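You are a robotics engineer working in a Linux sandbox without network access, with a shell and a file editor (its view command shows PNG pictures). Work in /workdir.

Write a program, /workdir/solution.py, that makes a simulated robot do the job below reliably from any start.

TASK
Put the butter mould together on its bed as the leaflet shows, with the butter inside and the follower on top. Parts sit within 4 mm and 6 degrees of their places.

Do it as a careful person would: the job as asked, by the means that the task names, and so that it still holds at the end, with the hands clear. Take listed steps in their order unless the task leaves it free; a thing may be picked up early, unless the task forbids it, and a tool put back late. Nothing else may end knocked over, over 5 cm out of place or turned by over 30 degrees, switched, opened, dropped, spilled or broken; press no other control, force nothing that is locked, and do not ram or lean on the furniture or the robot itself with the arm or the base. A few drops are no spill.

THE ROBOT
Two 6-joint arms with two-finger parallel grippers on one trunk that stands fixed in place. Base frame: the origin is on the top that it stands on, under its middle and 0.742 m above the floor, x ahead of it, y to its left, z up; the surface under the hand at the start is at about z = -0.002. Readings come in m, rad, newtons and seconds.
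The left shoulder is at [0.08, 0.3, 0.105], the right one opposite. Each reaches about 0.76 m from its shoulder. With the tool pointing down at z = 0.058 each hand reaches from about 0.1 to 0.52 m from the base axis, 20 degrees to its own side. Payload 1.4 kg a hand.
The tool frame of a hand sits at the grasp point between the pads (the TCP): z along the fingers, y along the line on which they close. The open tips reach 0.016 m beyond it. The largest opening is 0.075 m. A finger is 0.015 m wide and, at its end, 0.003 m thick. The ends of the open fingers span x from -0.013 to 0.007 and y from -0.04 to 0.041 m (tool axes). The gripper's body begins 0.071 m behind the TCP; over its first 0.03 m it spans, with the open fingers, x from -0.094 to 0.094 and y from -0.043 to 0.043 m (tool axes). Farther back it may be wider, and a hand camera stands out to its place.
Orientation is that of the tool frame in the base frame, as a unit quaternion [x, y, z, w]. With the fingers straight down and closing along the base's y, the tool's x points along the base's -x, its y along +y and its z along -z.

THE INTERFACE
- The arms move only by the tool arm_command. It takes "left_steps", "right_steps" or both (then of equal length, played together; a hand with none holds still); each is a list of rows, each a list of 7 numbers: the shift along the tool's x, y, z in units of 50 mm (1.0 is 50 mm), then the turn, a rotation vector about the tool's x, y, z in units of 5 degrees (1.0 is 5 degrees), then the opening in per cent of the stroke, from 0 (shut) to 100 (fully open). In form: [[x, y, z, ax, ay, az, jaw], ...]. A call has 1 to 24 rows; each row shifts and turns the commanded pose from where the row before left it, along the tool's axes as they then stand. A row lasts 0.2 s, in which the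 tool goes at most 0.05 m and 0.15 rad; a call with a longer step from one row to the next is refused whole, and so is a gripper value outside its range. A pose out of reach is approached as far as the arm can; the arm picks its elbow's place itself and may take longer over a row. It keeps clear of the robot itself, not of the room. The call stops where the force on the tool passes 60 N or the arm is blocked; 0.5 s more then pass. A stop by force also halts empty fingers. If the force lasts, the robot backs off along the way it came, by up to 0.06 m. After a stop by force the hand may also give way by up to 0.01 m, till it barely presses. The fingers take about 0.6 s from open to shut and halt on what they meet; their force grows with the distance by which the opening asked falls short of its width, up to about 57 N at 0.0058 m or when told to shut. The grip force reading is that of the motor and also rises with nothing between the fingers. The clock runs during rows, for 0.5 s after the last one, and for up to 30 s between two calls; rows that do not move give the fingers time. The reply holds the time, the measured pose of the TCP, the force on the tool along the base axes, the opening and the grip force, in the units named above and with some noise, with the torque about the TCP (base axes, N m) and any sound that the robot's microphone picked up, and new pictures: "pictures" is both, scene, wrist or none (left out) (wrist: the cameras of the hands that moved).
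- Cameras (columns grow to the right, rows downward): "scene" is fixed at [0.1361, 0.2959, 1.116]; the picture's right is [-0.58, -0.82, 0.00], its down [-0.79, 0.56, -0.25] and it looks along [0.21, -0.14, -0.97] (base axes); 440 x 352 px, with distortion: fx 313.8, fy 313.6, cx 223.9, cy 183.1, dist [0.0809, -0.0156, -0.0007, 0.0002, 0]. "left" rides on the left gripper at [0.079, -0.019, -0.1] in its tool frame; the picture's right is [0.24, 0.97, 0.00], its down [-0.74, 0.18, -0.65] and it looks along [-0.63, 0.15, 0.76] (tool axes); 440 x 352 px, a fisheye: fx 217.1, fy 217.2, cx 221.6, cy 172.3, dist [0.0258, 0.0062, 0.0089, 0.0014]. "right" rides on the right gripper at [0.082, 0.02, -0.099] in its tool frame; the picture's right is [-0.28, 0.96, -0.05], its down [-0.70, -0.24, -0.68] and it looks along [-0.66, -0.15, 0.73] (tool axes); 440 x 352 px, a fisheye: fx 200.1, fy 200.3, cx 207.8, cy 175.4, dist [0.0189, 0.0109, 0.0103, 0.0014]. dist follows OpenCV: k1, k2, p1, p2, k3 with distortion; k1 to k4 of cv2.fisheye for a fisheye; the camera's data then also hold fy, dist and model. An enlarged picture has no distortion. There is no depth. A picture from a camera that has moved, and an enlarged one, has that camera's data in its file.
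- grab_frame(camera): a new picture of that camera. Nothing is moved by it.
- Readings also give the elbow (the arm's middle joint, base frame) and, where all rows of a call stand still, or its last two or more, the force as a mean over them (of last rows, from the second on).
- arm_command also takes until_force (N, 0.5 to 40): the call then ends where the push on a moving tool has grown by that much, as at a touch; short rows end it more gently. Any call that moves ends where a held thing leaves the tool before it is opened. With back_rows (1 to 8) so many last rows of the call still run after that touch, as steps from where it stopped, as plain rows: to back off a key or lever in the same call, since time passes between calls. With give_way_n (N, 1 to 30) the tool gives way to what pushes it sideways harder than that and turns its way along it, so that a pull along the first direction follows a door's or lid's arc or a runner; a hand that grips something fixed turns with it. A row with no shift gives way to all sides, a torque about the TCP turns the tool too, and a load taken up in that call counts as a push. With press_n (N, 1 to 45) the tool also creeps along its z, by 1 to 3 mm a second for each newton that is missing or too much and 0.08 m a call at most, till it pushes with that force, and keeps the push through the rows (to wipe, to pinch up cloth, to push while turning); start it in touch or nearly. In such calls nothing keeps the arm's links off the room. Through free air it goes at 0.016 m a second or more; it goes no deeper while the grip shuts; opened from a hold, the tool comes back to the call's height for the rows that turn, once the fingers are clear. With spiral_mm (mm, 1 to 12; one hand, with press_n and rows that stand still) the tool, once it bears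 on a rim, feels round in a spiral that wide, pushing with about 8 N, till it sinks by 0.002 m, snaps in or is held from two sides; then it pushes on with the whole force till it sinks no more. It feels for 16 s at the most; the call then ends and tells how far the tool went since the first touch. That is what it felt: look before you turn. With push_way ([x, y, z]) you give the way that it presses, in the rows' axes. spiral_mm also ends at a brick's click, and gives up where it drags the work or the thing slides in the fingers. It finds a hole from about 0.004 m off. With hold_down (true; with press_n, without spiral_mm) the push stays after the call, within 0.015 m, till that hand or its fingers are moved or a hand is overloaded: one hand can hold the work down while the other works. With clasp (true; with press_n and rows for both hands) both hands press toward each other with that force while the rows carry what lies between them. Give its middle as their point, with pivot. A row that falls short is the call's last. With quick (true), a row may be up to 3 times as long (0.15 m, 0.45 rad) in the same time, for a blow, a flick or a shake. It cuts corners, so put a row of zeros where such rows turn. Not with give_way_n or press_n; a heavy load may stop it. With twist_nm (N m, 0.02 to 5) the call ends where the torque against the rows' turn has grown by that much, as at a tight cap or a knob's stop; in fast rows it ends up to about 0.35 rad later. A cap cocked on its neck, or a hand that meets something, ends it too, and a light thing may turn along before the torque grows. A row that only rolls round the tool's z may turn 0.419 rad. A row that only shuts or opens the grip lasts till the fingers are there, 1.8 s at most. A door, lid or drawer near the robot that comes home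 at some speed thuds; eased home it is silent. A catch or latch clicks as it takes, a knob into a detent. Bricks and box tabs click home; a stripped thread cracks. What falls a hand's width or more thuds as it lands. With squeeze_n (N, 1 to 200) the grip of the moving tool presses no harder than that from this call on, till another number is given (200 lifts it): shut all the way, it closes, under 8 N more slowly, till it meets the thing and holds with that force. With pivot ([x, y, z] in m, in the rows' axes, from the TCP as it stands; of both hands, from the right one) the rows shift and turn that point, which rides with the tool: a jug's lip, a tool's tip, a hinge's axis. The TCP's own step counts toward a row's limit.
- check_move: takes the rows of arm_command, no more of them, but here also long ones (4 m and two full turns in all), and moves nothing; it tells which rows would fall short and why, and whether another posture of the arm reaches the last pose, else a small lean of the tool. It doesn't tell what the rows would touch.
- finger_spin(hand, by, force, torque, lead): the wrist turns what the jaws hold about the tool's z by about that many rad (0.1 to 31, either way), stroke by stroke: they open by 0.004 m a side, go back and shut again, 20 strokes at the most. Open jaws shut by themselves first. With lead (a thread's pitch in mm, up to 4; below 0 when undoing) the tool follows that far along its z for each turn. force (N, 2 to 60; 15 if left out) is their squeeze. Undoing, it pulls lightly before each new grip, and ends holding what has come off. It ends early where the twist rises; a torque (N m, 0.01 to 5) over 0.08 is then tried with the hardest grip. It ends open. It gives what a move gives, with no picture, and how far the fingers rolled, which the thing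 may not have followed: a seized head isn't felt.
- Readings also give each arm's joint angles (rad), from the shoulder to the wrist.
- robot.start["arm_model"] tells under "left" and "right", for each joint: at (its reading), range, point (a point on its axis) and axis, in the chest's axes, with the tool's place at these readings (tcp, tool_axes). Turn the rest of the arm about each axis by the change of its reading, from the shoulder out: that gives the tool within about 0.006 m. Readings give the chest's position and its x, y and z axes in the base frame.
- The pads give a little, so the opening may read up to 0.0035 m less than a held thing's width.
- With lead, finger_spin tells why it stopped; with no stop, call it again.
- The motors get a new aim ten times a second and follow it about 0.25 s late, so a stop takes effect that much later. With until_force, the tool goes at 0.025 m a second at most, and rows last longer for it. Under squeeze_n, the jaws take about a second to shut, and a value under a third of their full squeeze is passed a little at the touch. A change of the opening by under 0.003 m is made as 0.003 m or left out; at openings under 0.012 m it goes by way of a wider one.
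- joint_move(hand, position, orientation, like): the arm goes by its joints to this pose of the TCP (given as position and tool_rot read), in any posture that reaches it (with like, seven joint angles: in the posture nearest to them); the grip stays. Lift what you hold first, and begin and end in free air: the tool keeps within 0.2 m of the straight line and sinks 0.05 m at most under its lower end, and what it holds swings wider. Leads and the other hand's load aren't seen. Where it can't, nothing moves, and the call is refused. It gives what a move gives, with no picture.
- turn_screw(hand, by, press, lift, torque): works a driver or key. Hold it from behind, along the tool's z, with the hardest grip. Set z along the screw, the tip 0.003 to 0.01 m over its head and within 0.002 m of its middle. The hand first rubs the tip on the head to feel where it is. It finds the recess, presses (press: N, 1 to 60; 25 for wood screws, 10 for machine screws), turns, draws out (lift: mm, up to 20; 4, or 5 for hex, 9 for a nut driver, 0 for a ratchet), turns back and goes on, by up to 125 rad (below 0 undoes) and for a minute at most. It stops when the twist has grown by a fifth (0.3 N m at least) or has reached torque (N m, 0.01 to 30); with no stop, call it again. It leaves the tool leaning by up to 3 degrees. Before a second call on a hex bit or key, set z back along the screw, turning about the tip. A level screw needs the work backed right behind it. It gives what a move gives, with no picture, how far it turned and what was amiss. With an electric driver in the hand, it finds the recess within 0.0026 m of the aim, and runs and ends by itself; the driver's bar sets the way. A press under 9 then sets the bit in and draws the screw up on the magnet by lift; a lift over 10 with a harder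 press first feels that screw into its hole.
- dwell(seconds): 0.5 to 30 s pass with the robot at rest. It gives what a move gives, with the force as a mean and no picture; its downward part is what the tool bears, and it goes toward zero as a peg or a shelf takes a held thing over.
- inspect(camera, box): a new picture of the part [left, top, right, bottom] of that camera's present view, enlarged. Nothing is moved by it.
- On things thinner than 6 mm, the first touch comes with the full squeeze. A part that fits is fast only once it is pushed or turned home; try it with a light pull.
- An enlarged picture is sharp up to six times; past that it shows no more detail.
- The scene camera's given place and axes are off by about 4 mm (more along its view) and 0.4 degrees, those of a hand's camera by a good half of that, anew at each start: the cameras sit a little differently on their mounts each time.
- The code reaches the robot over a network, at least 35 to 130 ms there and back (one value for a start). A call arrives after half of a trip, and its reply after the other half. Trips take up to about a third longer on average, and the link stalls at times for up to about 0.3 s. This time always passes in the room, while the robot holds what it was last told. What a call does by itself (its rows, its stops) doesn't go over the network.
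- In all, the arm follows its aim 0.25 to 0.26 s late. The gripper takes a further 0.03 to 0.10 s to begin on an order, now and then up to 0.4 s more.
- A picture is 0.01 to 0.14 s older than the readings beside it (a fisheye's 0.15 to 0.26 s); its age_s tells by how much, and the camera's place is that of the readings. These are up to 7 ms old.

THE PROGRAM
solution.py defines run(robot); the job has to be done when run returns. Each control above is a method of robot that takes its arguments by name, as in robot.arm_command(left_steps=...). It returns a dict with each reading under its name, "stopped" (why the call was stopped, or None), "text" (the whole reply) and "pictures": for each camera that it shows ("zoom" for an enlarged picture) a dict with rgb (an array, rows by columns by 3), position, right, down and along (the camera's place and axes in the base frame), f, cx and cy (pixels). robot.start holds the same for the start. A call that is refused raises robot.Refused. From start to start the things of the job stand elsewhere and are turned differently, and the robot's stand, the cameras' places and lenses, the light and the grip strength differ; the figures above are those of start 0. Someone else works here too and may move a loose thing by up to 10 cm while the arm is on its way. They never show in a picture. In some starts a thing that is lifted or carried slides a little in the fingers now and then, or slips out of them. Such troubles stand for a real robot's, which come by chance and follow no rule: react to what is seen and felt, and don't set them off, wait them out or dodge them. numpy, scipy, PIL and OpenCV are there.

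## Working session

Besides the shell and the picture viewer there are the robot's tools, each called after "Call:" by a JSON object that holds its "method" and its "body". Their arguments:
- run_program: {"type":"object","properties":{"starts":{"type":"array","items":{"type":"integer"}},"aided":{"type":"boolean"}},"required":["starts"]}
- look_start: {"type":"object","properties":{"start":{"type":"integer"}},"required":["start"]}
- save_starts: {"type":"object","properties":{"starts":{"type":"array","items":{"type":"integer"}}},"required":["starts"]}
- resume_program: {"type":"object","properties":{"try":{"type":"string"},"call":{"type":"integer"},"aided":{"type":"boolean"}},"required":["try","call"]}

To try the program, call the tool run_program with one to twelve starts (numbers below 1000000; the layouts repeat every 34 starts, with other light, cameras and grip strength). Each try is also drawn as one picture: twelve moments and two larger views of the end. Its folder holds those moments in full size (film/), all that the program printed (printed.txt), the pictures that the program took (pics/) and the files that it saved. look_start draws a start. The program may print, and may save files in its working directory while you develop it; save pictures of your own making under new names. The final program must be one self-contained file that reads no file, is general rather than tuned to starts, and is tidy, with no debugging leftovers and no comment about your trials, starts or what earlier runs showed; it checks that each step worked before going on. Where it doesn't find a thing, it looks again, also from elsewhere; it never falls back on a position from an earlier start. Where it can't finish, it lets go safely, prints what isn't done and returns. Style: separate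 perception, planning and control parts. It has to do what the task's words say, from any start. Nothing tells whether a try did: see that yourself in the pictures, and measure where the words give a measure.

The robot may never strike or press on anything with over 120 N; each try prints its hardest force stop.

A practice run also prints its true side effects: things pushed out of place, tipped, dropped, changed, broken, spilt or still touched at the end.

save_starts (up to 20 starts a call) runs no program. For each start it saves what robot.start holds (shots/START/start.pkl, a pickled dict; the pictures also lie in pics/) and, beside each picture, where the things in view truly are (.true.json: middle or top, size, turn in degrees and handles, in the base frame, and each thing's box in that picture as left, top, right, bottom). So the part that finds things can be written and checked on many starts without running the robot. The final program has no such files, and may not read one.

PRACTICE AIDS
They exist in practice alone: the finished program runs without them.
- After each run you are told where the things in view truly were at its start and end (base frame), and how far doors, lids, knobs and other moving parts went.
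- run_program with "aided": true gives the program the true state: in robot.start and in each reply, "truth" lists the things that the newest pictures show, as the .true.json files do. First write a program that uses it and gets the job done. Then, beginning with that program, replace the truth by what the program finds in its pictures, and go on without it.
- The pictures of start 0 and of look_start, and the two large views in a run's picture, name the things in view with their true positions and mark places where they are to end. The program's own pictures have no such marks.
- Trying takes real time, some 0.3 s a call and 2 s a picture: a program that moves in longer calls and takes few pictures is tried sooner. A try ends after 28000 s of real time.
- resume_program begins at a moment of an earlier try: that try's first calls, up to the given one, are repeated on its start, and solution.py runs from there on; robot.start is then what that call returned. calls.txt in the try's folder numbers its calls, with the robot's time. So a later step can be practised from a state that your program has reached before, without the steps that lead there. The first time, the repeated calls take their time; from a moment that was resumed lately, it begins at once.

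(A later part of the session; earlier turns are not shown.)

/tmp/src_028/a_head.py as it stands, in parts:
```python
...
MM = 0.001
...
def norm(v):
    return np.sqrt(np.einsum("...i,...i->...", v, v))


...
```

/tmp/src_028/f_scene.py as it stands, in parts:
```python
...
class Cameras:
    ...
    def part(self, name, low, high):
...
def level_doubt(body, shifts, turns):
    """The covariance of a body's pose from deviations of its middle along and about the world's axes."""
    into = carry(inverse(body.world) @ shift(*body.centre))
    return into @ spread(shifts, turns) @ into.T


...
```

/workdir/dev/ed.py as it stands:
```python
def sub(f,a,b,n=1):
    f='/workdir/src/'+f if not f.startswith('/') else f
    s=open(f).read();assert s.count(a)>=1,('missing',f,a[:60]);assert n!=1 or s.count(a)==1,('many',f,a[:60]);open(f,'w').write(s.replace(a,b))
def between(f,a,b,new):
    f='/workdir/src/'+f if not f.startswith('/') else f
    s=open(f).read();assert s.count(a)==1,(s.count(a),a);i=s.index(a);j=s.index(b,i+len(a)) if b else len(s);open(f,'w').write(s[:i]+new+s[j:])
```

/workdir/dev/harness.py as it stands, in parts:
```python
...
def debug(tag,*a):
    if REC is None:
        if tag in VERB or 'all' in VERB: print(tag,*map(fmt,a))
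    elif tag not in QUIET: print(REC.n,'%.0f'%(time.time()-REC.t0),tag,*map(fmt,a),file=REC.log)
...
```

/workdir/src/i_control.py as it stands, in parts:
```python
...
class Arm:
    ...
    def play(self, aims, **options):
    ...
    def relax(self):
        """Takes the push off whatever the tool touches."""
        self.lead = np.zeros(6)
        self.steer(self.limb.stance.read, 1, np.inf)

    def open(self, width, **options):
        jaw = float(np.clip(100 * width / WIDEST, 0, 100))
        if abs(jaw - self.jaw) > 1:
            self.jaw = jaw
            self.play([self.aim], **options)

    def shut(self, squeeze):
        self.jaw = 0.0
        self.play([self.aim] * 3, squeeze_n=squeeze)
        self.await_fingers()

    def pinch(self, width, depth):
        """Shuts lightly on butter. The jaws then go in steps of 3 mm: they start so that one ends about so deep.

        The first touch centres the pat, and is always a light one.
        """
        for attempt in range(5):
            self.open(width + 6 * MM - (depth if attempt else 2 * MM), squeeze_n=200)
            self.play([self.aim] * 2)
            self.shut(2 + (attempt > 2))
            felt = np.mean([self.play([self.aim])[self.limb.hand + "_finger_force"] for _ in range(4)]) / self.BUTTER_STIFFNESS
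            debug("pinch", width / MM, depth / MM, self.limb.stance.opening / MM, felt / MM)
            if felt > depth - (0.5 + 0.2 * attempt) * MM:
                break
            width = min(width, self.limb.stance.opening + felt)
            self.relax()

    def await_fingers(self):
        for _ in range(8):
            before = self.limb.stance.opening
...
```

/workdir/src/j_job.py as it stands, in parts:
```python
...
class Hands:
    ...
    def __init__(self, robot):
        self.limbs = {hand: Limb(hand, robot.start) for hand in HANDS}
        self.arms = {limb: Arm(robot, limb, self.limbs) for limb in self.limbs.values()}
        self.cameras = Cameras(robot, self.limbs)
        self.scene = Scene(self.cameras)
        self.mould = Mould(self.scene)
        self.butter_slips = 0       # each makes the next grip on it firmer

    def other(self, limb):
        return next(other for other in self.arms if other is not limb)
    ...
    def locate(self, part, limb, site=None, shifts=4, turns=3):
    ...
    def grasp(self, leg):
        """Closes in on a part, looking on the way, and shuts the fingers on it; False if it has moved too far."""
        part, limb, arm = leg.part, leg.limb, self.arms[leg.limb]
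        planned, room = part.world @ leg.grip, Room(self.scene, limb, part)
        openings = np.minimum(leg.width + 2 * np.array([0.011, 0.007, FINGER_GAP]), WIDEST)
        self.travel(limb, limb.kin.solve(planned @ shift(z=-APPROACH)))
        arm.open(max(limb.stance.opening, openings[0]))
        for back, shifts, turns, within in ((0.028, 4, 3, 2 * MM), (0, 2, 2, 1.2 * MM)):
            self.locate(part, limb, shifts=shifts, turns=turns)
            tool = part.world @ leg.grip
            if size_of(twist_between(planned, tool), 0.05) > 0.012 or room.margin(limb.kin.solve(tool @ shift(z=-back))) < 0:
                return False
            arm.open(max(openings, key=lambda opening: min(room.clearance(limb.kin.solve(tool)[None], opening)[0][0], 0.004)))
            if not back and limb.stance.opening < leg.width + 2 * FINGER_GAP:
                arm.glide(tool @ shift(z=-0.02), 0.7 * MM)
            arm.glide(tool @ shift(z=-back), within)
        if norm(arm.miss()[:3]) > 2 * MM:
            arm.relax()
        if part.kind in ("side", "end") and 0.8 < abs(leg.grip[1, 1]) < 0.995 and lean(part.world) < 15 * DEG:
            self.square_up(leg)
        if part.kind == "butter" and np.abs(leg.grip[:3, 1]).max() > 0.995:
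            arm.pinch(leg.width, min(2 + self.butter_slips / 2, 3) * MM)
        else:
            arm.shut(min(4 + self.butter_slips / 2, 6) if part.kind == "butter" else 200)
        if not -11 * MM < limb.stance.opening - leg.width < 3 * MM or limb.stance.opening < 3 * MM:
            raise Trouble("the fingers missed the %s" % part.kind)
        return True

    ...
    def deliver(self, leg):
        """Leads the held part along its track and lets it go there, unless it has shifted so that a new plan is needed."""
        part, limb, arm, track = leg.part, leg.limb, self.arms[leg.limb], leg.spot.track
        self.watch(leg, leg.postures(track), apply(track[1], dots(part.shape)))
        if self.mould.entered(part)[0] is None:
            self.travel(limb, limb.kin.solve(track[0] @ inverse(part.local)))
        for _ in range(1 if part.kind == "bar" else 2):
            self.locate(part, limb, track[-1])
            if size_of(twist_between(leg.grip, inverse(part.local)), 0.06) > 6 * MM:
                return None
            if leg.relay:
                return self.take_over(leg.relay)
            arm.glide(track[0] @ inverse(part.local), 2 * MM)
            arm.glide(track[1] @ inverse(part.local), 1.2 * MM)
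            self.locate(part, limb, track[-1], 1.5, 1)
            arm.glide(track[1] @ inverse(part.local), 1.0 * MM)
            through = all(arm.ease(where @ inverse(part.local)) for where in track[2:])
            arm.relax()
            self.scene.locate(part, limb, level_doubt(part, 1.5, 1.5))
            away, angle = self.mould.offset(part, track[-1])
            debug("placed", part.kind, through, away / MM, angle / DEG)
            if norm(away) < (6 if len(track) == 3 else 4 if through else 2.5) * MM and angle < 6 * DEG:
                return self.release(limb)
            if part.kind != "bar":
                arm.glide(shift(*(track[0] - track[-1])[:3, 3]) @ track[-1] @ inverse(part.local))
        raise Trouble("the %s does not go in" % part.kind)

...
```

```bash
cd /workdir && ls runs/046_start345 | head -30; ls runs | tail -30; grep -n -A22 "def pinch" runs/046_start345/*.py | head -40; cat dev/bw.py; OMP_NUM_THREADS=1 python dev/bw.py | tail -40
```

```text
calls.txt
ck_0043.pkl
ck_0107.pkl
ck_0167.pkl
ck_0174.pkl
ck_0234.pkl
ck_0305.pkl
ck_0379.pkl
ck_0445.pkl
ck_0466.pkl
ck_0496.pkl
ck_0547.pkl
ck_0573.pkl
ck_0600.pkl
ck_0663.pkl
ck_0692.pkl
ck_0722.pkl
ck_0733.pkl
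ck_0762.pkl
ck_0794.pkl
ck_0824.pkl
ck_0860.pkl
ck_0903.pkl
ck_0912.pkl
ck_0970.pkl
ck_1001.pkl
ck_1035.pkl
ck_1092.pkl
ck_1118.pkl
ck_1147.pkl
039_start365
040_start351
041_start351
042_start343
042_start351
042_start365
043_start343
043_start356
043_start365
043_start371
044_start343
044_start365
044_start371
045_start343
045_start365
045_start371
046_start342
046_start343
046_start344
046_start345
046_start346
046_start347
046_start348
046_start365
046_start366
047_start345
048_start345
049_start345
050_start366
051_start345
2674:    def pinch(self, width):
2675-        """Shuts lightly on a soft thing. The jaws then go in steps of 3 mm: they start so that one ends 2 mm deep."""
2676-        self.open(width + 4 * MM, squeeze_n=200)
2677-        for attempt, squeeze in enumerate((2, 2, 3)):
2678-            if attempt:
2679-                self.relax()
2680-                self.open(width + 4 * MM)
2681-            self.play([self.aim] * 2)
2682-            self.shut(squeeze)
2683-            if self.limb.stance.opening < width - 1.1 * MM:
2684-                break
2685-
2686-    def await_fingers(self):
2687-        for _ in range(8):
2688-            before = self.limb.stance.opening
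2689-            self.play([self.aim])
2690-            if before - self.limb.stance.opening < MM:
2691-                break
2692-        debug("shut", self.limb.stance.opening / MM, REC.last[self.limb.hand + "_finger_force"])
2693-
2694-
2695-# ======================================================================================
2696-# The job
import glob,re,sys,numpy as np
for f in sorted(glob.glob('/workdir/runs/0[2-9]*/log.txt')):
    L=open(f).read().split('\n');on=False;fz=[];sh=[];kind=None;sl=0;osl=0
    for l in L:
        w=l.split()
        if len(w)<3: continue
        if w[2]=='LEG': kind=w[3];on=False;g=float(w[8])
        if w[2]=='STOPPED' and 'left the tool' in l: osl+=kind!='butter'
        if kind!='butter': continue
        if w[2]=='shut' and 40<float(w[3])<62: last=w[4]
        if w[2]=='BRING' and not on: on=True;sh.append('%s/%.0f'%(last[:-1],float(w[7])-g))
        if w[2]=='STOPPED': sh.append('X' if on else last[:-1]+'X');on=False
        if w[2] in('ease','released'): on=None if on else on
        if w[2]=='glide' and on: fz.append(float(w[-1][:-1]))
    if sh: print(f.split('/')[3],'fz %.1f'%np.mean(fz or [0]),len(fz),'otherslips',osl,*sh)
025_start345 fz -4.3 6 otherslips 0 4.3/13 X 6.5/1 4.6/8 X 4.6/8 7.6/2
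025_start347 fz -3.4 3 otherslips 0 4.9/-1 7.6/-2
026_start354 fz -4.1 6 otherslips 0 3.0/-0 3.5/3
026_start357 fz -3.3 3 otherslips 2 9.0/0
027_start349 fz -2.6 3 otherslips 0 3.8X 3.6/-1
027_start351 fz -3.3 3 otherslips 0 8.3/-3
027_start352 fz -3.1 3 otherslips 0 3.0/-0
027_start355 fz -1.7 3 otherslips 1 4.4/-1
027_start359 fz -2.0 3 otherslips 0 4.9/-2
028_start360 fz -2.8 3 otherslips 0 4.8/3
028_start361 fz -0.9 3 otherslips 0 4.7/3
028_start362 fz -1.5 6 otherslips 0 6.7X 5.5/-2 6.3/-1
028_start367 fz -4.5 6 otherslips 2 6.7/-0 3.8/0
028_start368 fz -3.3 3 otherslips 1 4.3/2
028_start369 fz -1.1 3 otherslips 2 4.7/2
028_start371 fz -1.1 3 otherslips 1 2.8/1
030_start341 fz -1.7 3 otherslips 1 4.6/2
030_start343 fz -1.4 3 otherslips 0 8.3/3
030_start352 fz -2.8 3 otherslips 0 4.2/-2
030_start356 fz -3.0 3 otherslips 3 3.3/2
030_start358 fz -1.9 3 otherslips 0 4.5/2
030_start364 fz -2.0 3 otherslips 0 6.5/6
030_start365 fz -1.7 3 otherslips 0 7.6/3
046_start342 fz -2.1 3 otherslips 0 3.9/-0
046_start343 fz -1.5 3 otherslips 0 3.2/0
046_start344 fz -3.1 3 otherslips 0 2.7/-0
046_start345 fz -3.9 6 otherslips 4 5.0X 4.3/9 X 2.3X 3.7/11 X 2.7X 4.6X 4.4/3 3.6X 4.5X 6.5/1
046_start346 fz -3.1 3 otherslips 0 1.6/3
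046_start347 fz -2.8 3 otherslips 1 4.7X 1.5X 2.7/-1
046_start348 fz -1.0 3 otherslips 0 2.5/-1
046_start365 fz -1.3 3 otherslips 0 1.6/2
051_start345 fz -3.9 6 otherslips 0 6.6/-1 4.0X 4.2X 4.9X 4.5X 5.0X 4.8X 5.1/-3
```

```bash
cd /workdir && grep -E "pinch|STOPPED|TROUBLE|LEG|placed|released|SOUND" runs/051_start345/log.txt | cut -c1-170 | head -80; cat runs/051_start345/printed.txt | tail -5
```

```text
1092 1 LEG butter left 3.84 <0.4 -0.0 44.5 -0.0 -170.0 -0.0> <226.6 225.7 -2.8 -2.3 0.6 -21.9> <140.0 140.0 -4.4 0.0 0.0 45.0>
1114 31 pinch 53.59 2.00 52.10 1.48
1123 42 pinch 53.58 2.00 48.30 2.80
1150 82 placed butter True [-0.85 0.20 1.27] 1.95
1156 89 released butter []
1156 89 LEG butter right 1.26 <-2.4 0.0 48.2 0.0 170.0 0.0> <143.5 137.5 -3.8 0.8 -1.9 45.4> <284.8 -36.7 54.3 0.0 0.0 92.4>
1182 123 pinch 53.59 2.00 49.70 1.85
1183 125 STOPPED stopped in row 5 (right hand): the held thing left the tool; the commanded pose is now the measured one
1183 125 TROUBLE stopped in row 5 (right hand): the held thing left the tool; the commanded pose is now the measured one
1217 155 LEG butter left 1.83 <-3.7 0.0 47.6 0.0 160.0 -0.0> <140.8 140.8 -4.1 0.7 2.8 -134.1> <284.8 -36.7 54.3 0.0 0.0 -87.6>
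1239 188 pinch 53.59 2.50 49.10 0.93
1248 197 pinch 50.03 2.50 48.60 1.55
1257 206 pinch 50.03 2.50 48.30 1.74
1258 208 STOPPED stopped in row 5 (left hand): the held thing left the tool; the commanded pose is now the measured one
1258 208 TROUBLE stopped in row 5 (left hand): the held thing left the tool; the commanded pose is now the measured one
1293 241 LEG butter left 2.27 <2.4 0.0 48.2 179.3 0.0 -15.7> <144.4 139.2 -3.6 -0.0 -0.1 -134.3> <284.8 -36.7 54.3 0.0 0.0 92.4>
1315 270 pinch 53.59 3.00 49.40 0.98
1324 278 pinch 50.38 3.00 48.30 2.16
1333 288 pinch 50.38 3.00 48.30 2.35
1334 290 STOPPED stopped in row 5 (left hand): the held thing left the tool; the commanded pose is now the measured one
1334 290 TROUBLE stopped in row 5 (left hand): the held thing left the tool; the commanded pose is now the measured one
1371 323 LEG butter left 2.81 <2.4 0.0 51.2 179.3 0.0 -15.7> <141.8 142.3 -4.8 1.2 -1.9 45.2> <284.8 -36.7 50.2 0.0 0.0 92.4>
1390 354 pinch 53.59 3.00 49.40 0.70
1399 363 pinch 50.10 3.00 48.30 2.11
1408 374 pinch 50.10 3.00 48.10 2.26
1409 376 STOPPED stopped in row 5 (left hand): the held thing left the tool; the commanded pose is now the measured one
1409 376 TROUBLE stopped in row 5 (left hand): the held thing left the tool; the commanded pose is now the measured one
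1445 410 LEG butter left 2.74 <-4.9 0.0 49.9 0.0 150.0 -0.0> <141.5 142.8 -3.9 -0.8 1.7 -134.9> <284.8 -36.7 50.2 0.0 0.0 -87.6>
1469 444 pinch 53.59 3.00 49.40 1.82
1478 451 pinch 51.22 3.00 49.10 2.01
1487 460 pinch 51.11 3.00 49.10 2.03
1496 468 pinch 51.11 3.00 49.10 2.10
1497 470 STOPPED stopped in row 5 (left hand): the held thing left the tool; the commanded pose is now the measured one
1497 470 TROUBLE stopped in row 5 (left hand): the held thing left the tool; the commanded pose is now the measured one
1534 504 LEG butter right 2.96 <2.4 0.0 48.2 179.3 0.0 -15.7> <139.9 143.7 -5.0 -0.8 1.9 -135.2> <284.8 -36.7 50.2 0.0 0.0 -87.6>
1555 536 pinch 53.59 3.00 48.90 0.93
1564 545 pinch 49.83 3.00 49.40 0.62
1573 555 pinch 49.83 3.00 49.70 0.59
1582 565 pinch 49.83 3.00 47.30 2.08
1587 572 STOPPED stopped in row 1 (right hand): the held thing left the tool; the commanded pose is now the measured one
1587 572 TROUBLE stopped in row 1 (right hand): the held thing left the tool; the commanded pose is now the measured one
1624 612 LEG butter left 3.43 <-2.4 0.0 51.2 0.0 170.0 0.0> <141.5 139.5 -3.6 3.0 -9.2 -131.8> <284.8 -36.7 50.2 0.0 0.0 -87.6>
1645 643 pinch 53.59 3.00 48.30 0.89
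1654 652 pinch 49.19 3.00 48.60 0.66
1663 662 pinch 49.19 3.00 47.30 1.95
1672 672 pinch 49.19 3.00 46.20 3.18
1683 686 released butter []
1683 686 LEG butter right 3.29 <3.7 -0.0 50.7 -177.3 0.0 31.3> <137.5 145.2 -3.7 -0.9 -0.5 -132.3> <284.8 -36.7 50.2 0.0 0.0 -87.6>
1705 716 pinch 53.59 3.00 47.00 2.56
1738 774 placed butter True [2.64 -0.39 -0.02] 0.66
1744 783 released butter [[[-3.18 -1.37 0.29] 8.83]]
Not in place: butter, follower.
```

```bash
cd /workdir && sed -n 1,120p src/c_kit.py
```

```text
class Kit:
    """The mould's parts at one scale, and where they belong on the bed and in the holder.

    The bed's frame has its origin in the middle of the mould's floor, x along the grooves and
    y toward the pin holes. A part's origin is in the middle of its underside; a bar's lies under
    its head, with x toward the tip, and a pin's in its head, with z away from the tip.
    """

    MASSES = dict(side=0.14, end=0.03, bar=0.03, pin=0.05, butter=0.22, follower=0.08, block=0.08)

    def __init__(self, scale):
        self.scale, self.mm = scale, scale * MM
        spacings = dict(bed=2, holder=3, side=1.5, end=1.5, bar=1, pin=0.7, butter=2, follower=1.5, block=2)
        self.shapes = {kind: getattr(self, kind)(Shape(scale, spacing)) for kind, spacing in spacings.items()}

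    def at(self, x=0.0, y=0.0, z=0.0, degrees=0.0):
        return shift(x * self.mm, y * self.mm, z * self.mm) @ turn(z=degrees * DEG)

    def body(self, kind, local=None, parent=None):
        return Body(kind, self.shapes[kind], local, parent)

    @staticmethod
    def bed(shape):
        plate = [about(0, 269.6), (-75, 80), (-22, 0)]
        shape.box(plate, WALNUT, [[about(0, 211.6), about(y, 17.2), (-8, 1)] for y in (-37, 37)])
        bolts = list(itertools.product((-122, 122), (-60, 65)))
        for x, y in bolts:
            shape.solid([(x + 5.6 * np.sin(a), y + 5.6 * np.cos(a), z)
                         for a in np.arange(6) * np.pi / 3 for z in (0, 4)], WHITE)
        for x in (-82, 82):
            shape.hole(x, 55, 0, 5.25)
        return shape.finish(plate, *[[about(x, 12), about(y, 12), (0, 4)] for x, y in bolts])

    @staticmethod
    def holder(shape):
        plate = [about(0, 236), about(0, 156), (0, 18)]
        shape.box(plate, TEAK)
        return shape.finish(plate)

    @staticmethod
    def side(shape):
        board = [about(0, 210), about(0, 16), (0, 66)]
        mortises = [[about(x, 19.8), (-9, 9), (29.6, 44)] for x in (-82, 82)]
        dados = [[about(x, 13.4), (2, 9), (-1, 67)] for x in (-58, 58)]
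        shape.box(board, MAPLE, mortises + dados)
        return shape.finish(board)

    @staticmethod
    def end(shape):
        board = [about(0, 68.4), about(0, 12), (0, 58)]
        shape.rounded_box(board, 1.3, MAPLE)
        return shape.finish(board)

    @staticmethod
    def bar(shape):
        head, shaft = [about(0, 24), about(0, 26), (0, 24)], [(12, 121), about(0, 17.9), (0, 12)]
        shape.rounded_box(head, 2.0, TEAK)
        shape.solid(list(itertools.product(*shaft)) + list(itertools.product([127], about(0, 12.4), (2.4, 9.6))), TEAK)
        shape.hole(113, 0, 12, 4.1)
        return shape.finish(head, [(12, 127), about(0, 18), (0, 12)])

    @staticmethod
    def pin(shape):
        shape.turned([(-8, 9), (6, 9), (8, 7)], BRASS, rings=[0, 1, 2])
        shape.turned([(-52, 2), (-46, 3.5), (-8, 3.5)], BRASS, rings=[0])
        return shape.finish([about(0, 17), about(0, 17), (-8, 8)], [about(0, 7), about(0, 7), (-52, -8)])

    @staticmethod
    def butter(shape):
        pat = [about(0, 98), about(0, 53), (0, 46)]
        shape.rounded_box(pat, 5.0, BUTTER)
        return shape.finish(pat)

    @staticmethod
    def follower(shape):
        plate = [about(0, 100.8), about(0, 55.8), (0, 18)]
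        shape.rounded_box(plate, 2.0, BEECH)
        shape.turned([(18, 10.5), (41, 10.5)], BEECH)
        shape.turned([(41, 13), (43, 15), (51, 15), (53, 13)], BEECH, rings=[1, 2])
        return shape.finish(plate, [about(0, 28), about(0, 28), (18, 53)])

    @staticmethod
    def block(shape):
        block = [about(0, 90), about(0, 44), about(0, 32)]
        shape.box(block, TEAK)
        return shape.finish(block)

    def in_holder(self):
        return [("side", self.at(0, 6, 5)), ("side", self.at(0, 56, 5)),
                ("end", self.at(-55, -56, 5)), ("end", self.at(55, -56, 5))]

    def seats(self):
        """Where the parts belong on the bed, in the leaflet's order."""
        return dict(side=[self.at(0, -37, -8), self.at(0, 37, -8, 180)],
                    end=[self.at(x, 0, 0, 90) for x in (-58, 58)],
                    bar=[self.at(x, -57.5, 21.6, 90) for x in (-82, 82)],
                    pin=[self.at(x, 55.3, 41.6) for x in (-82, 82)],
                    butter=[self.at()], follower=[self.at(z=46)])

    def flips(self, kind):
        """The four half turns, none included, that leave a part's bounding box as it is."""
        middle = shift(*self.shapes[kind].centre)
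        return middle @ np.array([turn(*np.pi * axis) for axis in np.eye(4, 3)[::-1]]) @ inverse(middle)

    def symmetries(self, kind):
        if kind == "pin":
            return np.array([turn(z=k * np.pi / 12) for k in range(24)])
        return self.flips(kind)[:dict(side=1, bar=1, block=1, follower=2).get(kind, 4)]

    def lying(self, kind, x=0.0, y=0.0):
        """A thing turned by so many degrees about its x axis and then the y axis, resting on a level top."""
        turned, shape = turn(y=y * DEG) @ turn(x=x * DEG), self.shapes[kind]
        return shift(*-apply(turned, shape.centre)[:2], -apply(turned, shape.corners)[:, 2].min()) @ turned

    def rests(self, kind, fallen=False):
        """The ways in which a thing is laid out, the usual one first, and those in which it may land."""
        laid = dict(pin=[(0, -82.5), (180, 0), (0, -110), (0, -62)], block=[(0, 0), (90, 0), (0, 90)]).get(kind, [(0, 0)])
        landed = dict(side=[(90, 0), (-90, 0)], end=[(90, 0), (0, 90)], bar=[(90, 2), (-90, 2), (180, 6)],
```

```bash
cd /workdir && for f in runs/0{28,30,46,51}*/log.txt; do grep -B1 -E "placed (butter)" $f | grep -v "^--" | cut -c1-150 | paste - - | sed "s|^|${f:5:12} |"; done | cut -c1-260 | tail -40; sed -n '/def locate/,/^    def [a-k]/p' src/f_scene.py | head -90
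```

```text
028_start360 745 1624 look butter held 3 0.48 283 0.77 0.92 all 0.51 body [1.08 -1.14 -0.01 -0.60 1.22 -1.07] hand [-0.32 -0.48 -0.29 -0.06 -0.01 0.06]	745 1624 placed butter True [0.58 -2.06 -0.03] 2.17
028_start361 688 1591 look butter held 4 0.39 361 0.79 0.92 all 0.51 body [3.64 -1.26 -2.03 -0.01 -1.03 -1.02] hand [-0.55 0.05 0.12 0.04 0.08 0.20]	688 1591 placed butter True [2.95 -2.06 -0.51] 1.79
028_start362 863 1726 look butter held 4 0.57 373 0.80 0.98 all 0.55 body [0.02 -0.09 0.09 -0.06 0.19 0.18] hand [-0.13 0.41 -0.62 -0.07 0.05 0.07]	863 1726 placed butter True [0.14 0.39 2.52] 0.51
028_start362 914 1811 look butter held 4 0.44 241 0.52 0.97 all 0.50 body [-0.35 -0.38 -0.40 -0.37 0.30 -0.62] hand [-0.05 0.06 0.15 -0.01 0.10 -0.03]	914 1811 placed butter True [-0.50 -0.66 -0.05] 0.81
028_start367 924 1915 look butter held 4 0.51 473 0.81 1.00 all 0.55 body [0.14 0.37 0.23 0.19 -0.12 -0.32] hand [-0.61 0.60 0.00 -0.04 0.01 0.13]	924 1915 placed butter True [-0.86 -1.84 2.03] 0.44
028_start367 977 2003 look butter held 4 0.53 344 0.77 0.99 all 0.53 body [0.29 -1.46 0.04 -1.85 -0.48 -0.55] hand [0.78 -0.58 0.63 0.03 0.06 -0.29]	977 2003 placed butter True [0.08 -0.80 0.90] 1.82
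028_start368 825 1793 look butter held 4 0.49 284 0.72 0.95 all 0.49 body [0.34 0.71 -0.32 1.12 -0.06 -0.22] hand [-0.68 0.26 -0.17 -0.10 -0.07 -0.11]	825 1793 placed butter True [0.15 0.44 0.09] 1.24
028_start369 942 1913 look butter held 4 0.45 262 0.51 0.89 all 0.52 body [0.34 0.98 -0.01 0.32 -0.22 -1.38] hand [-0.12 0.40 0.13 0.02 0.03 -0.08]	942 1913 placed butter True [0.18 0.37 -0.05] 1.30
028_start371 895 1881 look butter held 4 0.44 291 0.78 0.96 all 0.53 body [-0.45 0.93 -0.26 0.52 0.18 -1.02] hand [0.53 -0.42 0.35 0.03 0.09 0.07]	895 1881 placed butter True [-0.69 0.96 0.54] 1.34
030_start341 907 1699 look butter held 4 0.42 316 0.80 0.93 all 0.47 body [-2.17 -0.57 -0.85 -1.02 -1.15 -0.10] hand [0.13 -0.03 0.58 0.05 0.04 0.01]	907 1699 placed butter True [-2.81 -0.05 -0.58] 1.48
030_start343 764 1393 look butter held 4 0.40 307 0.64 0.96 all 0.52 body [0.33 0.33 -0.01 0.43 -0.07 -0.03] hand [0.02 0.07 0.19 -0.05 0.03 -0.01]	764 1393 placed butter True [-0.30 0.14 0.18] 0.68
030_start352 732 1385 look butter held 4 0.49 331 0.71 0.98 all 0.55 body [0.31 -0.91 -0.20 0.98 -0.49 0.31] hand [-0.63 0.36 0.29 -0.02 -0.09 0.17]	732 1385 placed butter True [0.70 -0.90 -0.12] 1.26
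030_start356 912 1632 look butter held 4 0.42 251 0.67 0.79 all 0.50 body [2.95 -0.56 -1.06 -0.02 -0.45 -0.55] hand [0.54 0.25 -0.18 -0.02 0.11 -0.02]	912 1632 placed butter True [2.72 -1.58 -0.34] 0.67
030_start358 705 1332 look butter held 4 0.45 325 0.58 0.90 all 0.47 body [1.18 0.90 -1.23 -0.02 -1.91 -1.26] hand [0.69 -0.14 -0.60 -0.01 0.02 0.15]	705 1332 placed butter True [0.48 0.77 -0.07] 2.23
030_start364 857 1593 follow bar 0.39 298 [-1.91 -1.85 -1.31 -0.28 0.11 -0.45]	857 1593 placed butter True [0.73 -1.76 -0.51] 3.66
030_start365 746 1383 look butter held 3 0.31 240 0.54 0.92 all 0.51 body [-0.61 0.29 0.49 0.17 0.11 0.24] hand [0.02 -0.34 0.17 0.02 0.04 0.00]	746 1383 placed butter True [-0.35 -0.20 0.85] 0.27
046_start342 710 1597 look butter held 4 0.56 226 0.74 0.55 all 0.50 body [-0.03 1.71 0.48 1.45 -0.96 0.06] hand [0.19 -0.03 -0.02 -0.00 0.01 -0.08]	710 1597 placed butter True [-0.24 2.06 3.35] 2.24
046_start343 736 1494 look butter held 4 0.52 293 0.74 0.99 all 0.52 body [-0.45 -0.67 0.46 -1.44 1.14 -0.13] hand [0.22 -0.41 0.07 0.03 0.04 0.10]	736 1494 placed butter True [-0.06 -0.90 0.99] 2.13
046_start344 701 1550 look butter held 3 0.45 288 0.75 0.95 all 0.51 body [1.21 0.24 -0.72 0.56 -0.46 -0.00] hand [0.86 -0.08 -0.09 0.01 0.00 0.23]	701 1550 placed butter True [1.62 -2.31 -0.06] 0.77
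046_start345 1466 3013 look butter held 4 0.45 351 0.84 0.97 all 0.49 body [-0.64 -1.60 -1.02 -2.87 1.12 -0.46] hand [0.19 -0.08 0.06 0.03 0.04 -0.14]	1466 3013 placed butter True [0.41 0.28 -0.00] 2.72
046_start345 1634 3262 look butter held 4 0.42 322 0.63 0.88 all 0.50 body [-0.08 -0.05 0.21 0.01 -0.14 0.04] hand [-0.34 -0.87 0.50 0.09 -0.04 0.15]	1634 3262 placed butter True [-1.29 -0.06 -0.02] 0.12
046_start346 765 1701 look butter held 4 0.47 275 0.62 0.86 all 0.53 body [1.38 0.50 -0.13 0.02 -0.26 0.47] hand [-0.55 0.04 0.08 -0.05 0.05 -0.25]	765 1701 placed butter True [1.84 2.02 -0.12] 0.65
046_start347 881 1834 look butter held 3 0.43 215 0.79 0.93 all 0.49 body [-0.18 0.62 -0.25 0.68 0.57 -0.55] hand [0.56 0.60 0.14 0.09 0.06 -0.15]	881 1834 placed butter True [0.16 -0.03 0.22] 0.99
046_start348 741 1750 look butter held 4 0.40 321 0.76 0.97 all 0.56 body [-0.66 0.12 0.17 0.24 -1.52 -0.21] hand [-0.23 -0.14 0.14 0.08 0.05 -0.01]	741 1750 placed butter True [-1.20 -0.16 0.98] 1.54
046_start365 693 1597 look butter held 3 0.43 321 0.68 0.94 all 0.52 body [-1.06 -0.91 0.77 -0.67 0.23 -0.87] hand [-0.04 0.08 0.33 -0.07 0.08 -0.06]	693 1597 placed butter True [-0.58 -1.36 0.25] 1.36
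051_start345 1150 82 look butter held 4 0.44 348 0.81 0.96 all 0.49 body [1.34 0.06 -0.52 0.17 -2.36 -0.07] hand [-0.20 0.12 -0.43 0.04 -0.00 -0.05]	1150 82 placed butter True [-0.85 0.20 1.27] 1.95
051_start345 1738 774 look butter held 4 0.07 368 0.35 0.92 all 0.49 body [0.23 -1.62 -0.19 -1.81 0.97 1.04] hand [0.45 0.20 0.18 0.03 0.03 -0.03]	1738 774 placed butter True [2.64 -0.39 -0.02] 0.66
    def locate(self, body, limb, doubt, site=None):
        """Measures a thing, lying or held, against the hand and a site; False if it is not about there."""
        points = body.shape.corners + np.sign(body.shape.corners - body.shape.centre) * 6 * MM
        points = np.concatenate([apply(where, points) for where in (body.world, site) if where is not None])
        pictures = [self.balance(self.cameras.whole(limb.hand))] + self.cameras.close_ups(points)
        debug_save("look", (self, body, limb, doubt, pictures), self.kit)
        found = self.measure(body, limb, doubt, pictures)
        if found and body.kind == "side" and site is None:
            self.face(body, pictures)
        return found

    def measure(self, body, limb, doubt, pictures):
        stance, wide, held = limb.stance, pictures[0], body is limb.held
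        marks = sorted([mark for mark in self.marks() if mark is not body],
                       key=lambda mark: norm(mark.centre - body.centre) - mark.shape.radius)
        marks = [mark for mark in marks if wide.shows(wide.project(apply(mark.world, mark.shape.corners))).any()][:7]
        sighted, prior = self.aim(wide, marks + [body] * (not held))
        free = {picture.mover: picture.mover.doubt + spread(0.3, 0.02) for picture in pictures}
        free.update({mark: mark.doubt for mark in marks if mark is not self.bed})
        free.update({stance: prior, body: doubt})
        fit = Fit(pictures, [body] + marks, self.bodies, free)
        stance.local = sighted
        Fit(pictures, [body], self.bodies, {body: doubt}).search(800).search()
        fit.resume().refine((3.0, 2.0, 1.0))
        strays = [mark for mark in marks if mark is not self.bed and fit.support(mark)[0] < 0.24 and fit.support(mark)[1] > 50]
        debug("marks", *["%s:%.2f/%d" % (m.kind[:3], *fit.support(m)) for m in marks])
        if strays:
            fit.bodies = [other for other in fit.bodies if other not in strays]
            fit.refine((3.0, 1.0))
        support, count = fit.support(body)
        colour, share, tints = colour_match(wide, body, [other for other in self.bodies if other is not body])
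        debug("look", body.kind, "held" * held, len(pictures), support, count, colour, share, "all", fit.support()[0], "body", md(twist_between(fit.first[fit.frames.index(body)], body.local)), "hand", md(twist_between(fit.first[fit.frames.index(stance)], stance.local)))
        if count < 25 or support + 0.5 * share * min(colour - 0.2, 0) < 0.23 or not held and self.buried(body) > 0.5:
            fit.undo()
            return False
        if support > 0.33 and share > 0.6:
            body.shape.hue.learn(tints)
        for frame, first in zip(fit.frames, fit.first):
            if frame is stance or frame is body.parent:
                self.trust(fit, frame)
            elif frame is body or frame in fit.bodies and fit.support(frame)[1] > 80:
                frame.doubt, frame.misses = fit.covariance(frame) + level_doubt(frame, 0.4, 0.2), 0
            else:
                frame.local = first
        for mark in strays:
            self.follow(mark, pictures)
        return True

    def buried(self, body):
```

```bash
cd /workdir && cat > /tmp/e1.py <<'EOF'
exec(open('/workdir/dev/ed.py').read())
between('i_control.py','    def pinch(self','    def await_fingers','''    def pinch(self, width, depth):
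        """Shuts lightly on butter, and gives its width as felt.

        The jaws then go in steps of 3 mm: they start so that one of these ends about so deep.
        """
        for _ in range(3):
            self.open(width + 6 * MM - depth, squeeze_n=200)
            self.play([self.aim] * 2)
            self.shut(2 + (depth > 3 * MM))
            felt = np.mean([self.play([self.aim])[self.limb.hand + "_finger_force"] for _ in range(4)]) / self.BUTTER_STIFFNESS
            debug("pinch", width / MM, depth / MM, self.limb.stance.opening / MM, felt / MM)
            width = min(width, self.limb.stance.opening + felt)
            if felt > depth - 1.5 * MM:
                break
            self.relax()
        return width

''')
sub('j_job.py','''        self.butter_slips = 0       # each makes the next grip on it firmer
''','''        self.butter_slips = 0       # each makes the next grip on it firmer
        self.butter_lack = 0.0      # how much narrower it feels than it looks
''')
sub('j_job.py','''            arm.pinch(leg.width, min(2 + self.butter_slips / 2, 3) * MM)
''','''            depth = np.interp(self.butter_slips, (0, 1, 3), (2.4, 2.8, 4)) * MM
            self.butter_lack = leg.width - arm.pinch(leg.width - self.butter_lack, depth)
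''')
sub('j_job.py','''            self.scene.locate(part, limb, level_doubt(part, 1.5, 1.5))
            away''','''            seen = self.scene.locate(part, limb, level_doubt(part, 1.5, 1.5)) or part.kind != "butter"
            away''')
sub('j_job.py','''            if norm(away) < (6 if''','''            if seen and norm(away) < (6 if''')
EOF
cat dev/ed.py; python /tmp/e1.py; grep -n "butter_slips" dev/harness.py; sed -n '/def pinch/,/def await/p' src/i_control.py
```

```text
def sub(f,a,b,n=1):
    f='/workdir/src/'+f if not f.startswith('/') else f
    s=open(f).read();assert s.count(a)>=1,('missing',f,a[:60]);assert n!=1 or s.count(a)==1,('many',f,a[:60]);open(f,'w').write(s.replace(a,b))
def between(f,a,b,new):
    f='/workdir/src/'+f if not f.startswith('/') else f
    s=open(f).read();assert s.count(a)==1,(s.count(a),a);i=s.index(a);j=s.index(b,i+len(a)) if b else len(s);open(f,'w').write(s[:i]+new+s[j:])
31:Hands.butter_slips=0;Limb.setbacks=[];Scene.facings={};Kinematics.offsets=np.zeros(6);Shape.hue=Hue(WHITE)
    def pinch(self, width, depth):
        """Shuts lightly on butter, and gives its width as felt.

        The jaws then go in steps of 3 mm: they start so that one of these ends about so deep.
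        """
        for _ in range(3):
            self.open(width + 6 * MM - depth, squeeze_n=200)
            self.play([self.aim] * 2)
            self.shut(2 + (depth > 3 * MM))
            felt = np.mean([self.play([self.aim])[self.limb.hand + "_finger_force"] for _ in range(4)]) / self.BUTTER_STIFFNESS
            debug("pinch", width / MM, depth / MM, self.limb.stance.opening / MM, felt / MM)
            width = min(width, self.limb.stance.opening + felt)
            if felt > depth - 1.5 * MM:
                break
            self.relax()
        return width

    def await_fingers(self):
```

```bash
cd /workdir && cat src/g_room.py; sed -n 120,221p src/c_kit.py
```

```text
# ======================================================================================
# Planning
# ======================================================================================

WIDEST = 0.075


def shortfall(value, wanted):
    return (np.maximum(wanted - value, 0) / wanted) ** 2


class Room:
    """What one arm has to keep off: table, things, the robot itself, and what lies beyond the work."""

    HEED = 0.04
    BERTHS = dict(robot=0.003, leaflet=-0.015)

    def __init__(self, scene, limb, part=None, neighbour=None):
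        self.limb, self.level = limb, scene.level
        self.bodies = [body for body in scene.bodies + scene.cameras.stand if body is not part]
        self.neighbour = neighbour
        self.shunned = scene.cameras.stand[:3] + scene.of_kind("leaflet")
        work = np.concatenate([apply(body.world, body.shape.corners) for body in scene.bodies if body.kind != "leaflet"]
                              + [[other.kin.foot + (x, 0, 0) for x in (-0.05, 0.08)] for other in scene.cameras.limbs.values()])
        self.fence = ConvexHull(work[:, :2]).equations
        self.back = scene.bed.local[:3, 1], (work @ scene.bed.local[:3, 1]).max()
        swings = [np.arctan2(*(body.centre - limb.kin.foot)[1::-1]) for body in [scene.bed] + scene.marks()]
        self.swings = max(min(*swings, 0) - 0.3, -1.7), min(max(*swings, 0) + 0.3, 1.7)
        read = np.array([(swings[0], 0.3, 1.7, 1.0, 0, 0), (swings[0], 0.95, 0.65, 1.1, 0, 0)])      # folded and stretched
        true = limb.kin.solve(np.array([nudged(tool, limb.calibration.error(tool, limb.load)[0]) for tool in limb.kin.forward(read)]))
        self.offsets, self.slacks = read - true, self.slack(true)

    @staticmethod
    def slack(q):
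        """How strongly the joint angles answer to a shift of the wrist."""
        return 1 / np.maximum(q[..., 2:3] - Kinematics.FORE_BEND, 0.15)

    def balls(self, q, opening, cargo=None):
        """Centres and radii of the balls that cover arm, hand and the points of a cargo, for many postures."""
        hand = self.limb.figure.hand_balls(opening)
        if cargo is not None:
            hand = np.vstack([hand, np.pad(cargo, ((0, 0), (0, 1)))])
        tools = self.limb.kin.forward(q)
        centres, radii = self.limb.figure.arm_balls(q)
        centres = np.concatenate([centres, hand[:, :3] @ tools[:, :3, :3].transpose(0, 2, 1) + tools[:, None, :3, 3]], 1)
        return np.float32(centres), np.float32(np.append(radii, hand[:, 3]))

    def outside(self, points):
        return (points[..., :2] @ self.fence[:, :2].T + self.fence[:, 2]).max(-1)

    def clearance(self, q, opening, cargo=None):
        """For each posture the narrowest gap to anything, and a cost for nearing the stand or the leaflet, or leaving the work."""
        centres, radii = self.balls(q, opening, cargo)
        big = np.flatnonzero(radii > 0.013)
        hand = np.append(big[big >= 10], np.arange(10, len(radii), 6))
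        own = (norm(centres[:, hand, None] - centres[:, None, :6]) - radii[hand, None] - radii[:6]).min((1, 2))
        gaps = np.minimum(centres[..., 2] - radii - self.level + 0.004, self.HEED)
        cramped = shortfall(gaps_between(self.shunned, centres[:, hand].reshape(-1, 3)).reshape(len(q), -1) - radii[hand], 0.03).max(1)
        for body in self.bodies:
            blocks = body.shape.blocks
            bounds = apply(body.world, list(itertools.product(*zip(blocks[..., 0].min(0), blocks[..., 1].max(0)))))
            berth, near = self.BERTHS.get(body.kind, 0), np.arange(len(radii)) > 0
            for axis in range(3):
                near = near & (np.abs(centres[..., axis] - bounds[:, axis].mean()) < np.ptp(bounds[:, axis]) / 2 + radii + berth + gaps)
            found = gaps_to(blocks, np.float32(apply(inverse(body.world), centres[near])))
            gaps[near] = np.minimum(gaps[near], found - np.broadcast_to(radii, near.shape)[near] - berth)
        gap, near = np.minimum(gaps.min(1), own + 0.01), cramped > 0
        if near.any():      # the robot itself refuses postures that by their readings come close to its stand
            read, sizes = self.balls(self.reading(q[near]), opening)
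            apart = gaps_between(self.shunned[:3], read.reshape(-1, 3)).reshape(len(read), -1) - sizes
            gap[near] = np.minimum(gap[near], apart[:, 10:].min(1) - 0.009)
        if self.neighbour:
            mine = np.append(np.arange(1, 10), hand)
            apart = cdist(centres[:, mine].reshape(-1, 3), self.neighbour[0]) - self.neighbour[1]
            gap = np.minimum(gap, (apart.min(1).reshape(len(q), -1) - radii[mine]).min(1) - 0.015)
        return gap, self.trespass(centres[:, big], radii[big]) + 3 * cramped

    def trespass(self, centres, radii):
        """For each set of balls, a cost for going low outside the work or far behind it, where unknown things may stand."""
        out = np.minimum(self.outside(centres) + radii - 0.08, 0.27 + radii - centres[..., 2])
        out = np.maximum(out, 2 * (centres @ self.back[0] + radii - self.back[1] - 0.11))
        return (np.maximum(out.max(1), 0) / 0.05) ** 2

    def reading(self, q):
        """Roughly what the joints read in true postures."""
        share = np.minimum((self.slack(q) - self.slacks[0]) / (self.slacks[1] - self.slacks[0]), 2.5)
        return q + self.offsets[0] + share * (self.offsets[1] - self.offsets[0])

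    def margin(self, q):
        """The angle left before a joint's limit, or before the wrist or the elbow goes slack."""
        q = self.reading(q)
        return np.minimum(self.limb.kin.margin(q), np.minimum(1.4 - np.abs(q[..., 4]), (q[..., 2] - 0.4) / 3))

    def bulk(self, q, opening, cargo=None):
        """The room that this arm takes in the given postures, for its neighbour to keep off."""
        centres, radii = self.balls(np.array(q), opening, cargo)
        some = (radii > 0.013) | (np.arange(len(radii)) % 5 == 0)
        return centres[:, some].reshape(-1, 3), np.tile(np.maximum(radii[some], 0.015), len(q))

    def path(self, goal, opening, cargo=None):
        """Postures along a short and free way to the goal, bred from bent versions of the straight one."""
        start, random = self.limb.posture, np.random.default_rng(0)
        levers = np.array([0.35, 0.35, 0.3, 0.22, 0.17, 0.08])
        heed, lowness = (self.HEED, 0) if cargo is None else (0.028, 30)      # a part is carried low

        def postures(bends, count):
            share = (1 - np.cos(np.linspace(0, np.pi, count)))[:, None] / 2
            weights = 4 * share * (1 - share) * np.hstack([(1 - share) ** 3 * 2.5, 4 * share * (1 - share), share ** 3 * 2.5])
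            return start + share * (goal - start) + weights @ bends

        def judge(bends, count):
            q = postures(bends, count)
            gap, out = (values.reshape(len(q), -1) for values in self.clearance(q.reshape(-1, 6), opening, cargo))
            steps = norm(np.gradient(q, axis=1) * levers)
            ease = np.minimum(gap[:, [0, -1]].min(1, keepdims=True) - 0.002, 0.004)
            faults = np.maximum(ease - gap, 0) + 0.2 * np.maximum(min(self.margin(q[0, [0, -1]]).min() - 0.01, 0.03) - self.margin(q), 0)
            height = np.maximum(self.limb.kin.forward(q)[..., 2, 3] - 0.07, 0)
            return (steps * (1 + 25 * shortfall(gap, heed) + 3 * out + lowness * height) + 100 * faults).sum(1), faults.any(1)

        count = int(np.clip(norm((goal - start) * levers) / 0.018, 10, 32))
        lifts = [(0, 0, 0), (0, -0.06, 0), (0.25, 0.25, 0.25), (0.4, 0.4, 0.4)]
        lifts += [np.multiply(form, lift) for form in ((1, 0, 1), (1, 0.5, 1), (1, -0.3, 0), (0, -0.3, 1)) for lift in (0.05, 0.1, 0.2)]
        bends = np.array([np.outer(lift, (0, -1, -0.6, 0.6, 0, 0)) for lift in lifts])
        costs = judge(bends, count)[0]
        for width in (0.15, 0.15, 0.1, 0.1, 0.06, 0.06, 0.03) + (0.5, 0.3, 0.2, 0.1, 0.05) * 4:
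            best = np.argsort(costs)[:4]
            fresh = np.repeat(bends[best], 6, 0) + random.normal(size=(24, 3, 6)) * random.random((24, 1, 1)) * width * 0.35 / levers
            bends, costs = np.vstack([bends[best], fresh]), np.append(costs[best], judge(fresh, count)[0])
            if width <= 0.05 and not judge(bends[[costs.argmin()]], 3 * count)[1][0]:
                return postures(bends[costs.argmin()], 60)
        raise Trouble("no free way for the %s arm" % self.limb.hand)

    def lookout(self, points, weights, near, keep_off=None, other_eye=None, inertia=0.15):
        """A free posture from which the hand's camera sees much of the points, and how well it sees each."""
        limb, low, high = self.limb, (self.swings[0], -0.5, 0.9, -0.2, -1.1, -1.9), (self.swings[1], 1.0, 2.4, 1.45, 1.1, 1.9)
        q = np.vstack([limb.posture, np.random.default_rng(len(limb.calibration.lessons)).uniform(low, high, (6000, 6))])
        tools = limb.kin.forward(q)
        cameras = tools @ limb.figure.mount

        def sights(some):
            local = (points - some[:, None, :3, 3]) @ some[:, :3, :3]
            aim, far, above = unit(local), norm(local), some[:, None, 2, 3] - points[:, 2]
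            seen = (aim[..., 2] > 0.7) & (aim[..., 1] < -0.02) & (aim[..., 1] > -0.62)
            return np.float32(seen * np.minimum(near / far, 1) ** 1.5 * np.clip(above / far / 0.6, 0, 1))

        quality = in_batches(sights, 200, cameras)
        worth = quality @ weights / weights.sum() - 0.02 * norm(q - q[0]) - 30 * (np.abs(tools[:, 2, 3] - 0.31) > 0.17)
        worth[0] += inertia or -1
        blocked = keep_off or self.neighbour
        rough = np.concatenate([limb.kin.chain(q)[0][:, 1:], tools[:, None, :3, 3], cameras[:, None, :3, 3]], 1)
        apart = in_batches(lambda some: (cdist(some, blocked[0]) - blocked[1]).min(1), 1000, rough.reshape(-1, 3))
        worth -= 20 * shortfall(apart.reshape(len(q), -1).min(1), 0.1) + self.trespass(rough, 0.03)
        best = np.argsort(-worth)[:250]
        neighbour, self.neighbour = self.neighbour, blocked
        gap, out = self.clearance(q[best], WIDEST)
        self.neighbour = neighbour
        worth[best] -= 20 * shortfall(gap, 0.035) + out
        best = best[np.argsort(-worth[best])[:16]]
        for i in best:
            eye = cameras[i, :3, 3]
            hidden = shaded(eye, points, *blocked) | (cast(self.bodies, eye, points - eye)[0] > 1.02)
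            worth[i] -= (quality[i] * hidden) @ weights / weights.sum()
            quality[i] *= ~hidden
            if other_eye is not None:
                worth[i] -= 0.7 * shaded(other_eye, points, *self.bulk(q[[i]], WIDEST)) @ weights / weights.sum()
        choice = best[worth[best].argmax()]
        debug("lookout", limb.hand, choice, worth[choice], q[choice])
        return q[choice], quality[choice]


def shaded(eye, points, centres, radii):
    """Tells for each point whether one of the balls lies between it and the eye."""
    along = np.clip(unit(points - eye) @ (centres - eye).T, 0, norm(points - eye)[:, None] - 0.03)
    return (norm(unit(points - eye)[:, None] * along[..., None] - (centres - eye)) < radii).any(1)
        landed = dict(side=[(90, 0), (-90, 0)], end=[(90, 0), (0, 90)], bar=[(90, 2), (-90, 2), (180, 6)],
                      butter=[(90, 0), (0, 90)], follower=[(90, 0), (111, 0), (180, 0)]).get(kind, [])
        return [self.lying(kind, *degrees) for degrees in laid + landed * fallen]


def leaflet(scale, foot):
    """A card that leans back, toward the y of its foot's pose, with the room for its prop behind it."""
    shape = Shape(scale, 6)
    shape.box([about(0, 420), (0, 2), (0, 306)], WHITE)
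    return Body("leaflet", shape.finish([about(0, 424), (0, 110), (0, 308)]), foot @ turn(x=-30 * DEG))


def robot_shape(*boxes, guards=()):
    """Guards are boxes that hide nothing from a camera, but that hands and parts have to keep out of."""
    shape = Shape()
    for spans in boxes:
        shape.box(spans, ROBOT, edges=False)
    return shape.finish(*boxes, *guards)


class Figure:
    """The bulk of one arm: solids that hide things from a camera, and balls that keep it off them."""

    FINGER = np.array([(16, -3, 7, 3), (-15, -29, 10, 7.5), (-37, -49, 12, 17), (-48, -66, 13, 22),
                       (-54, -90, 13, 24), (-71, -92, 13, 24)], float)     # z, least x, most x, thickness
    FINGER_EDGES = np.array([[(-1.4, -0.05, 15.8), (-5, -0.3, 13), (-16.1, -0.35, 0), (-33.9, 0.8, -20), (-48.9, 1.8, -37)],
                             [(6.2, 0.3, 15.9), (8.5, 2.0, 12), (7.7, 4.55, 0), (8.3, 7.1, -15), (8.1, 13.8, -30)]])
    PALM = robot_shape([(-100, 12), (-45, 45), (-92, -62)], [(-75, -13), (-31, 31), (-200, -92)])
    LINKS = [robot_shape([(-33, 33), (-38, 38), (-35, 295)]),
             robot_shape([(-92, -28), (-32, 32), (0, 280)], [(-92, 38), (-48, 48), (-38, 75)]),
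             robot_shape([(-92, 36), (-38, 38), (-112, 35)])]
    CAMERA = robot_shape([(-16, 16), (-16, 16), (-20, 14)])

    def __init__(self, hand, mount):
        self.kin, self.mount = Kinematics(hand), mount
        self.fingers = {sign: self.finger(sign) for sign in (-1, 1)}
        self.gloves = {sign: self.glove(sign) for sign in (-1, 1)}
        self.stalk = Shape()
        ends = np.array([(-20, 0, -120), mount[:3, 3] / MM - (0, 0, 5)])
        self.stalk.solid([end + (0, y, z) for end in ends for y in (-7, 7) for z in (-7, 7)], ROBOT, False)
        self.stalk.finish()

    @classmethod
    def finger(cls, sign):
        """The part of a finger by whose outline its own camera finds its place."""
        shape, edges = Shape(1.0, 1.0), cls.FINGER_EDGES * (1, sign, 1)
        shape.line(*edges[:, 0])
        for i in range(edges.shape[1] - 1):
            inner, outer = edges[:, i:i + 2]
            shape.solid([*inner, *outer, *(outer * (1, 0.1, 1))], ROBOT, False)
            shape.line(*inner)
            shape.line(*outer)
        return shape.finish()

    @classmethod
    def glove(cls, sign):
        shape = Shape()
        for upper, lower in zip(cls.FINGER, cls.FINGER[1:]):
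            shape.solid([(x, sign * y, z + 0.5) for z, x0, x1, thick in (upper, lower)
                         for x in (x0 - 1, x1) for y in (-0.4, thick + 0.5)], ROBOT, False)
        return shape.finish()

    def link_poses(self, q):
        q = np.asarray(q, float)
        points = self.kin.chain(q)[0]
        out = np.zeros(q.shape[:-1] + (3, 4, 4))
        out[..., :3, :3] = axis_turns(2, q[..., :1]) @ axis_turns(1, np.cumsum(q[..., 1:4], -1))
        out[..., :3, 3], out[..., 3, 3] = points[..., [0, 1, 3], :], 1
        return out

    def hand_balls(self, opening):
        """Centres (tool frame) and radii of balls that cover the hand, with some room to spare."""
        balls = []
        for z in (14.5, 10, 4, -4, -14, -26, -38, -50, -62):
            x0, x1, thick = (np.interp(-z, -self.FINGER[:, 0], self.FINGER[:, i]) for i in (1, 2, 3))
            r = thick / 2
            for x in np.linspace(x0 + r, x1 - r, int((x1 - x0) / max(thick, 9)) + 1):
                balls += [(x, sign * (opening / MM / 2 + r), z, r + (15 - z) * 0.07) for sign in (-1, 1)]
        balls += [(x, y, -80, 22) for x in (-84, -44, -4) for y in (-29, 0, 29)]
        balls += [(-50, 0, -112, 45), (-44, 0, -140, 40), (-44, 0, -170, 45)]
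        camera = self.mount[:3, 3] / MM
        balls += [(*camera, 25), (*(0.65 * camera + (-7, 0, -45)), 14), (*(0.35 * camera + (-13, 0, -80)), 14)]
        return np.array(balls) * MM

    def arm_balls(self, q):
        """Centres (world) and radii of balls that cover upper arm, forearm and wrist."""
        local = np.array([(0, 0, 70, 45), (0, 0, 135, 42), (0, 0, 200, 42), (1, 0, 0, 58), (1, -55, 40, 55),
                          (1, -60, 110, 42), (1, -60, 175, 42), (2, 0, -74, 50), (2, -55, -55, 48), (2, -60, 0, 50)])
        poses = self.link_poses(q)[..., local[:, 0], :3, :]
        centres = poses[..., 3] + (poses[..., 0] * local[:, 1:2] + poses[..., 2] * local[:, 2:3]) * MM
        return centres, local[:, 3] * MM


def robot_stand():
    """The arms' feet and the mast between them."""
    foot = robot_shape([(-44, 44), (-107, 107), (-20, -3)], *[[(-x, x), (-y, y), (0, 75)] for x, y in ((37, 20), (30, 30), (20, 37))],
                       *[[(-x, x + 12), (-y, y), (72, 138)] for x, y in ((40, 28), (30, 40), (18, 48))],
                       guards=[[(-36, 36), (-100, 100), (-10, 53)]])
    mast = robot_shape(*[[(-x, x), (-y, y), (-10, 70)] for x, y in ((50, 18), (38, 38), (18, 50))], [(-40, 28), (-28, 28), (0, 130)])
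    pole = robot_shape([(-22, 22), (-22, 22), (0, 750)])
    return [Body("robot", foot, shift(*Kinematics(hand).foot)) for hand in HANDS] + [
        Body("robot", mast), Body("robot", pole, shift(z=0.08) @ turn(y=-16 * DEG))]
```

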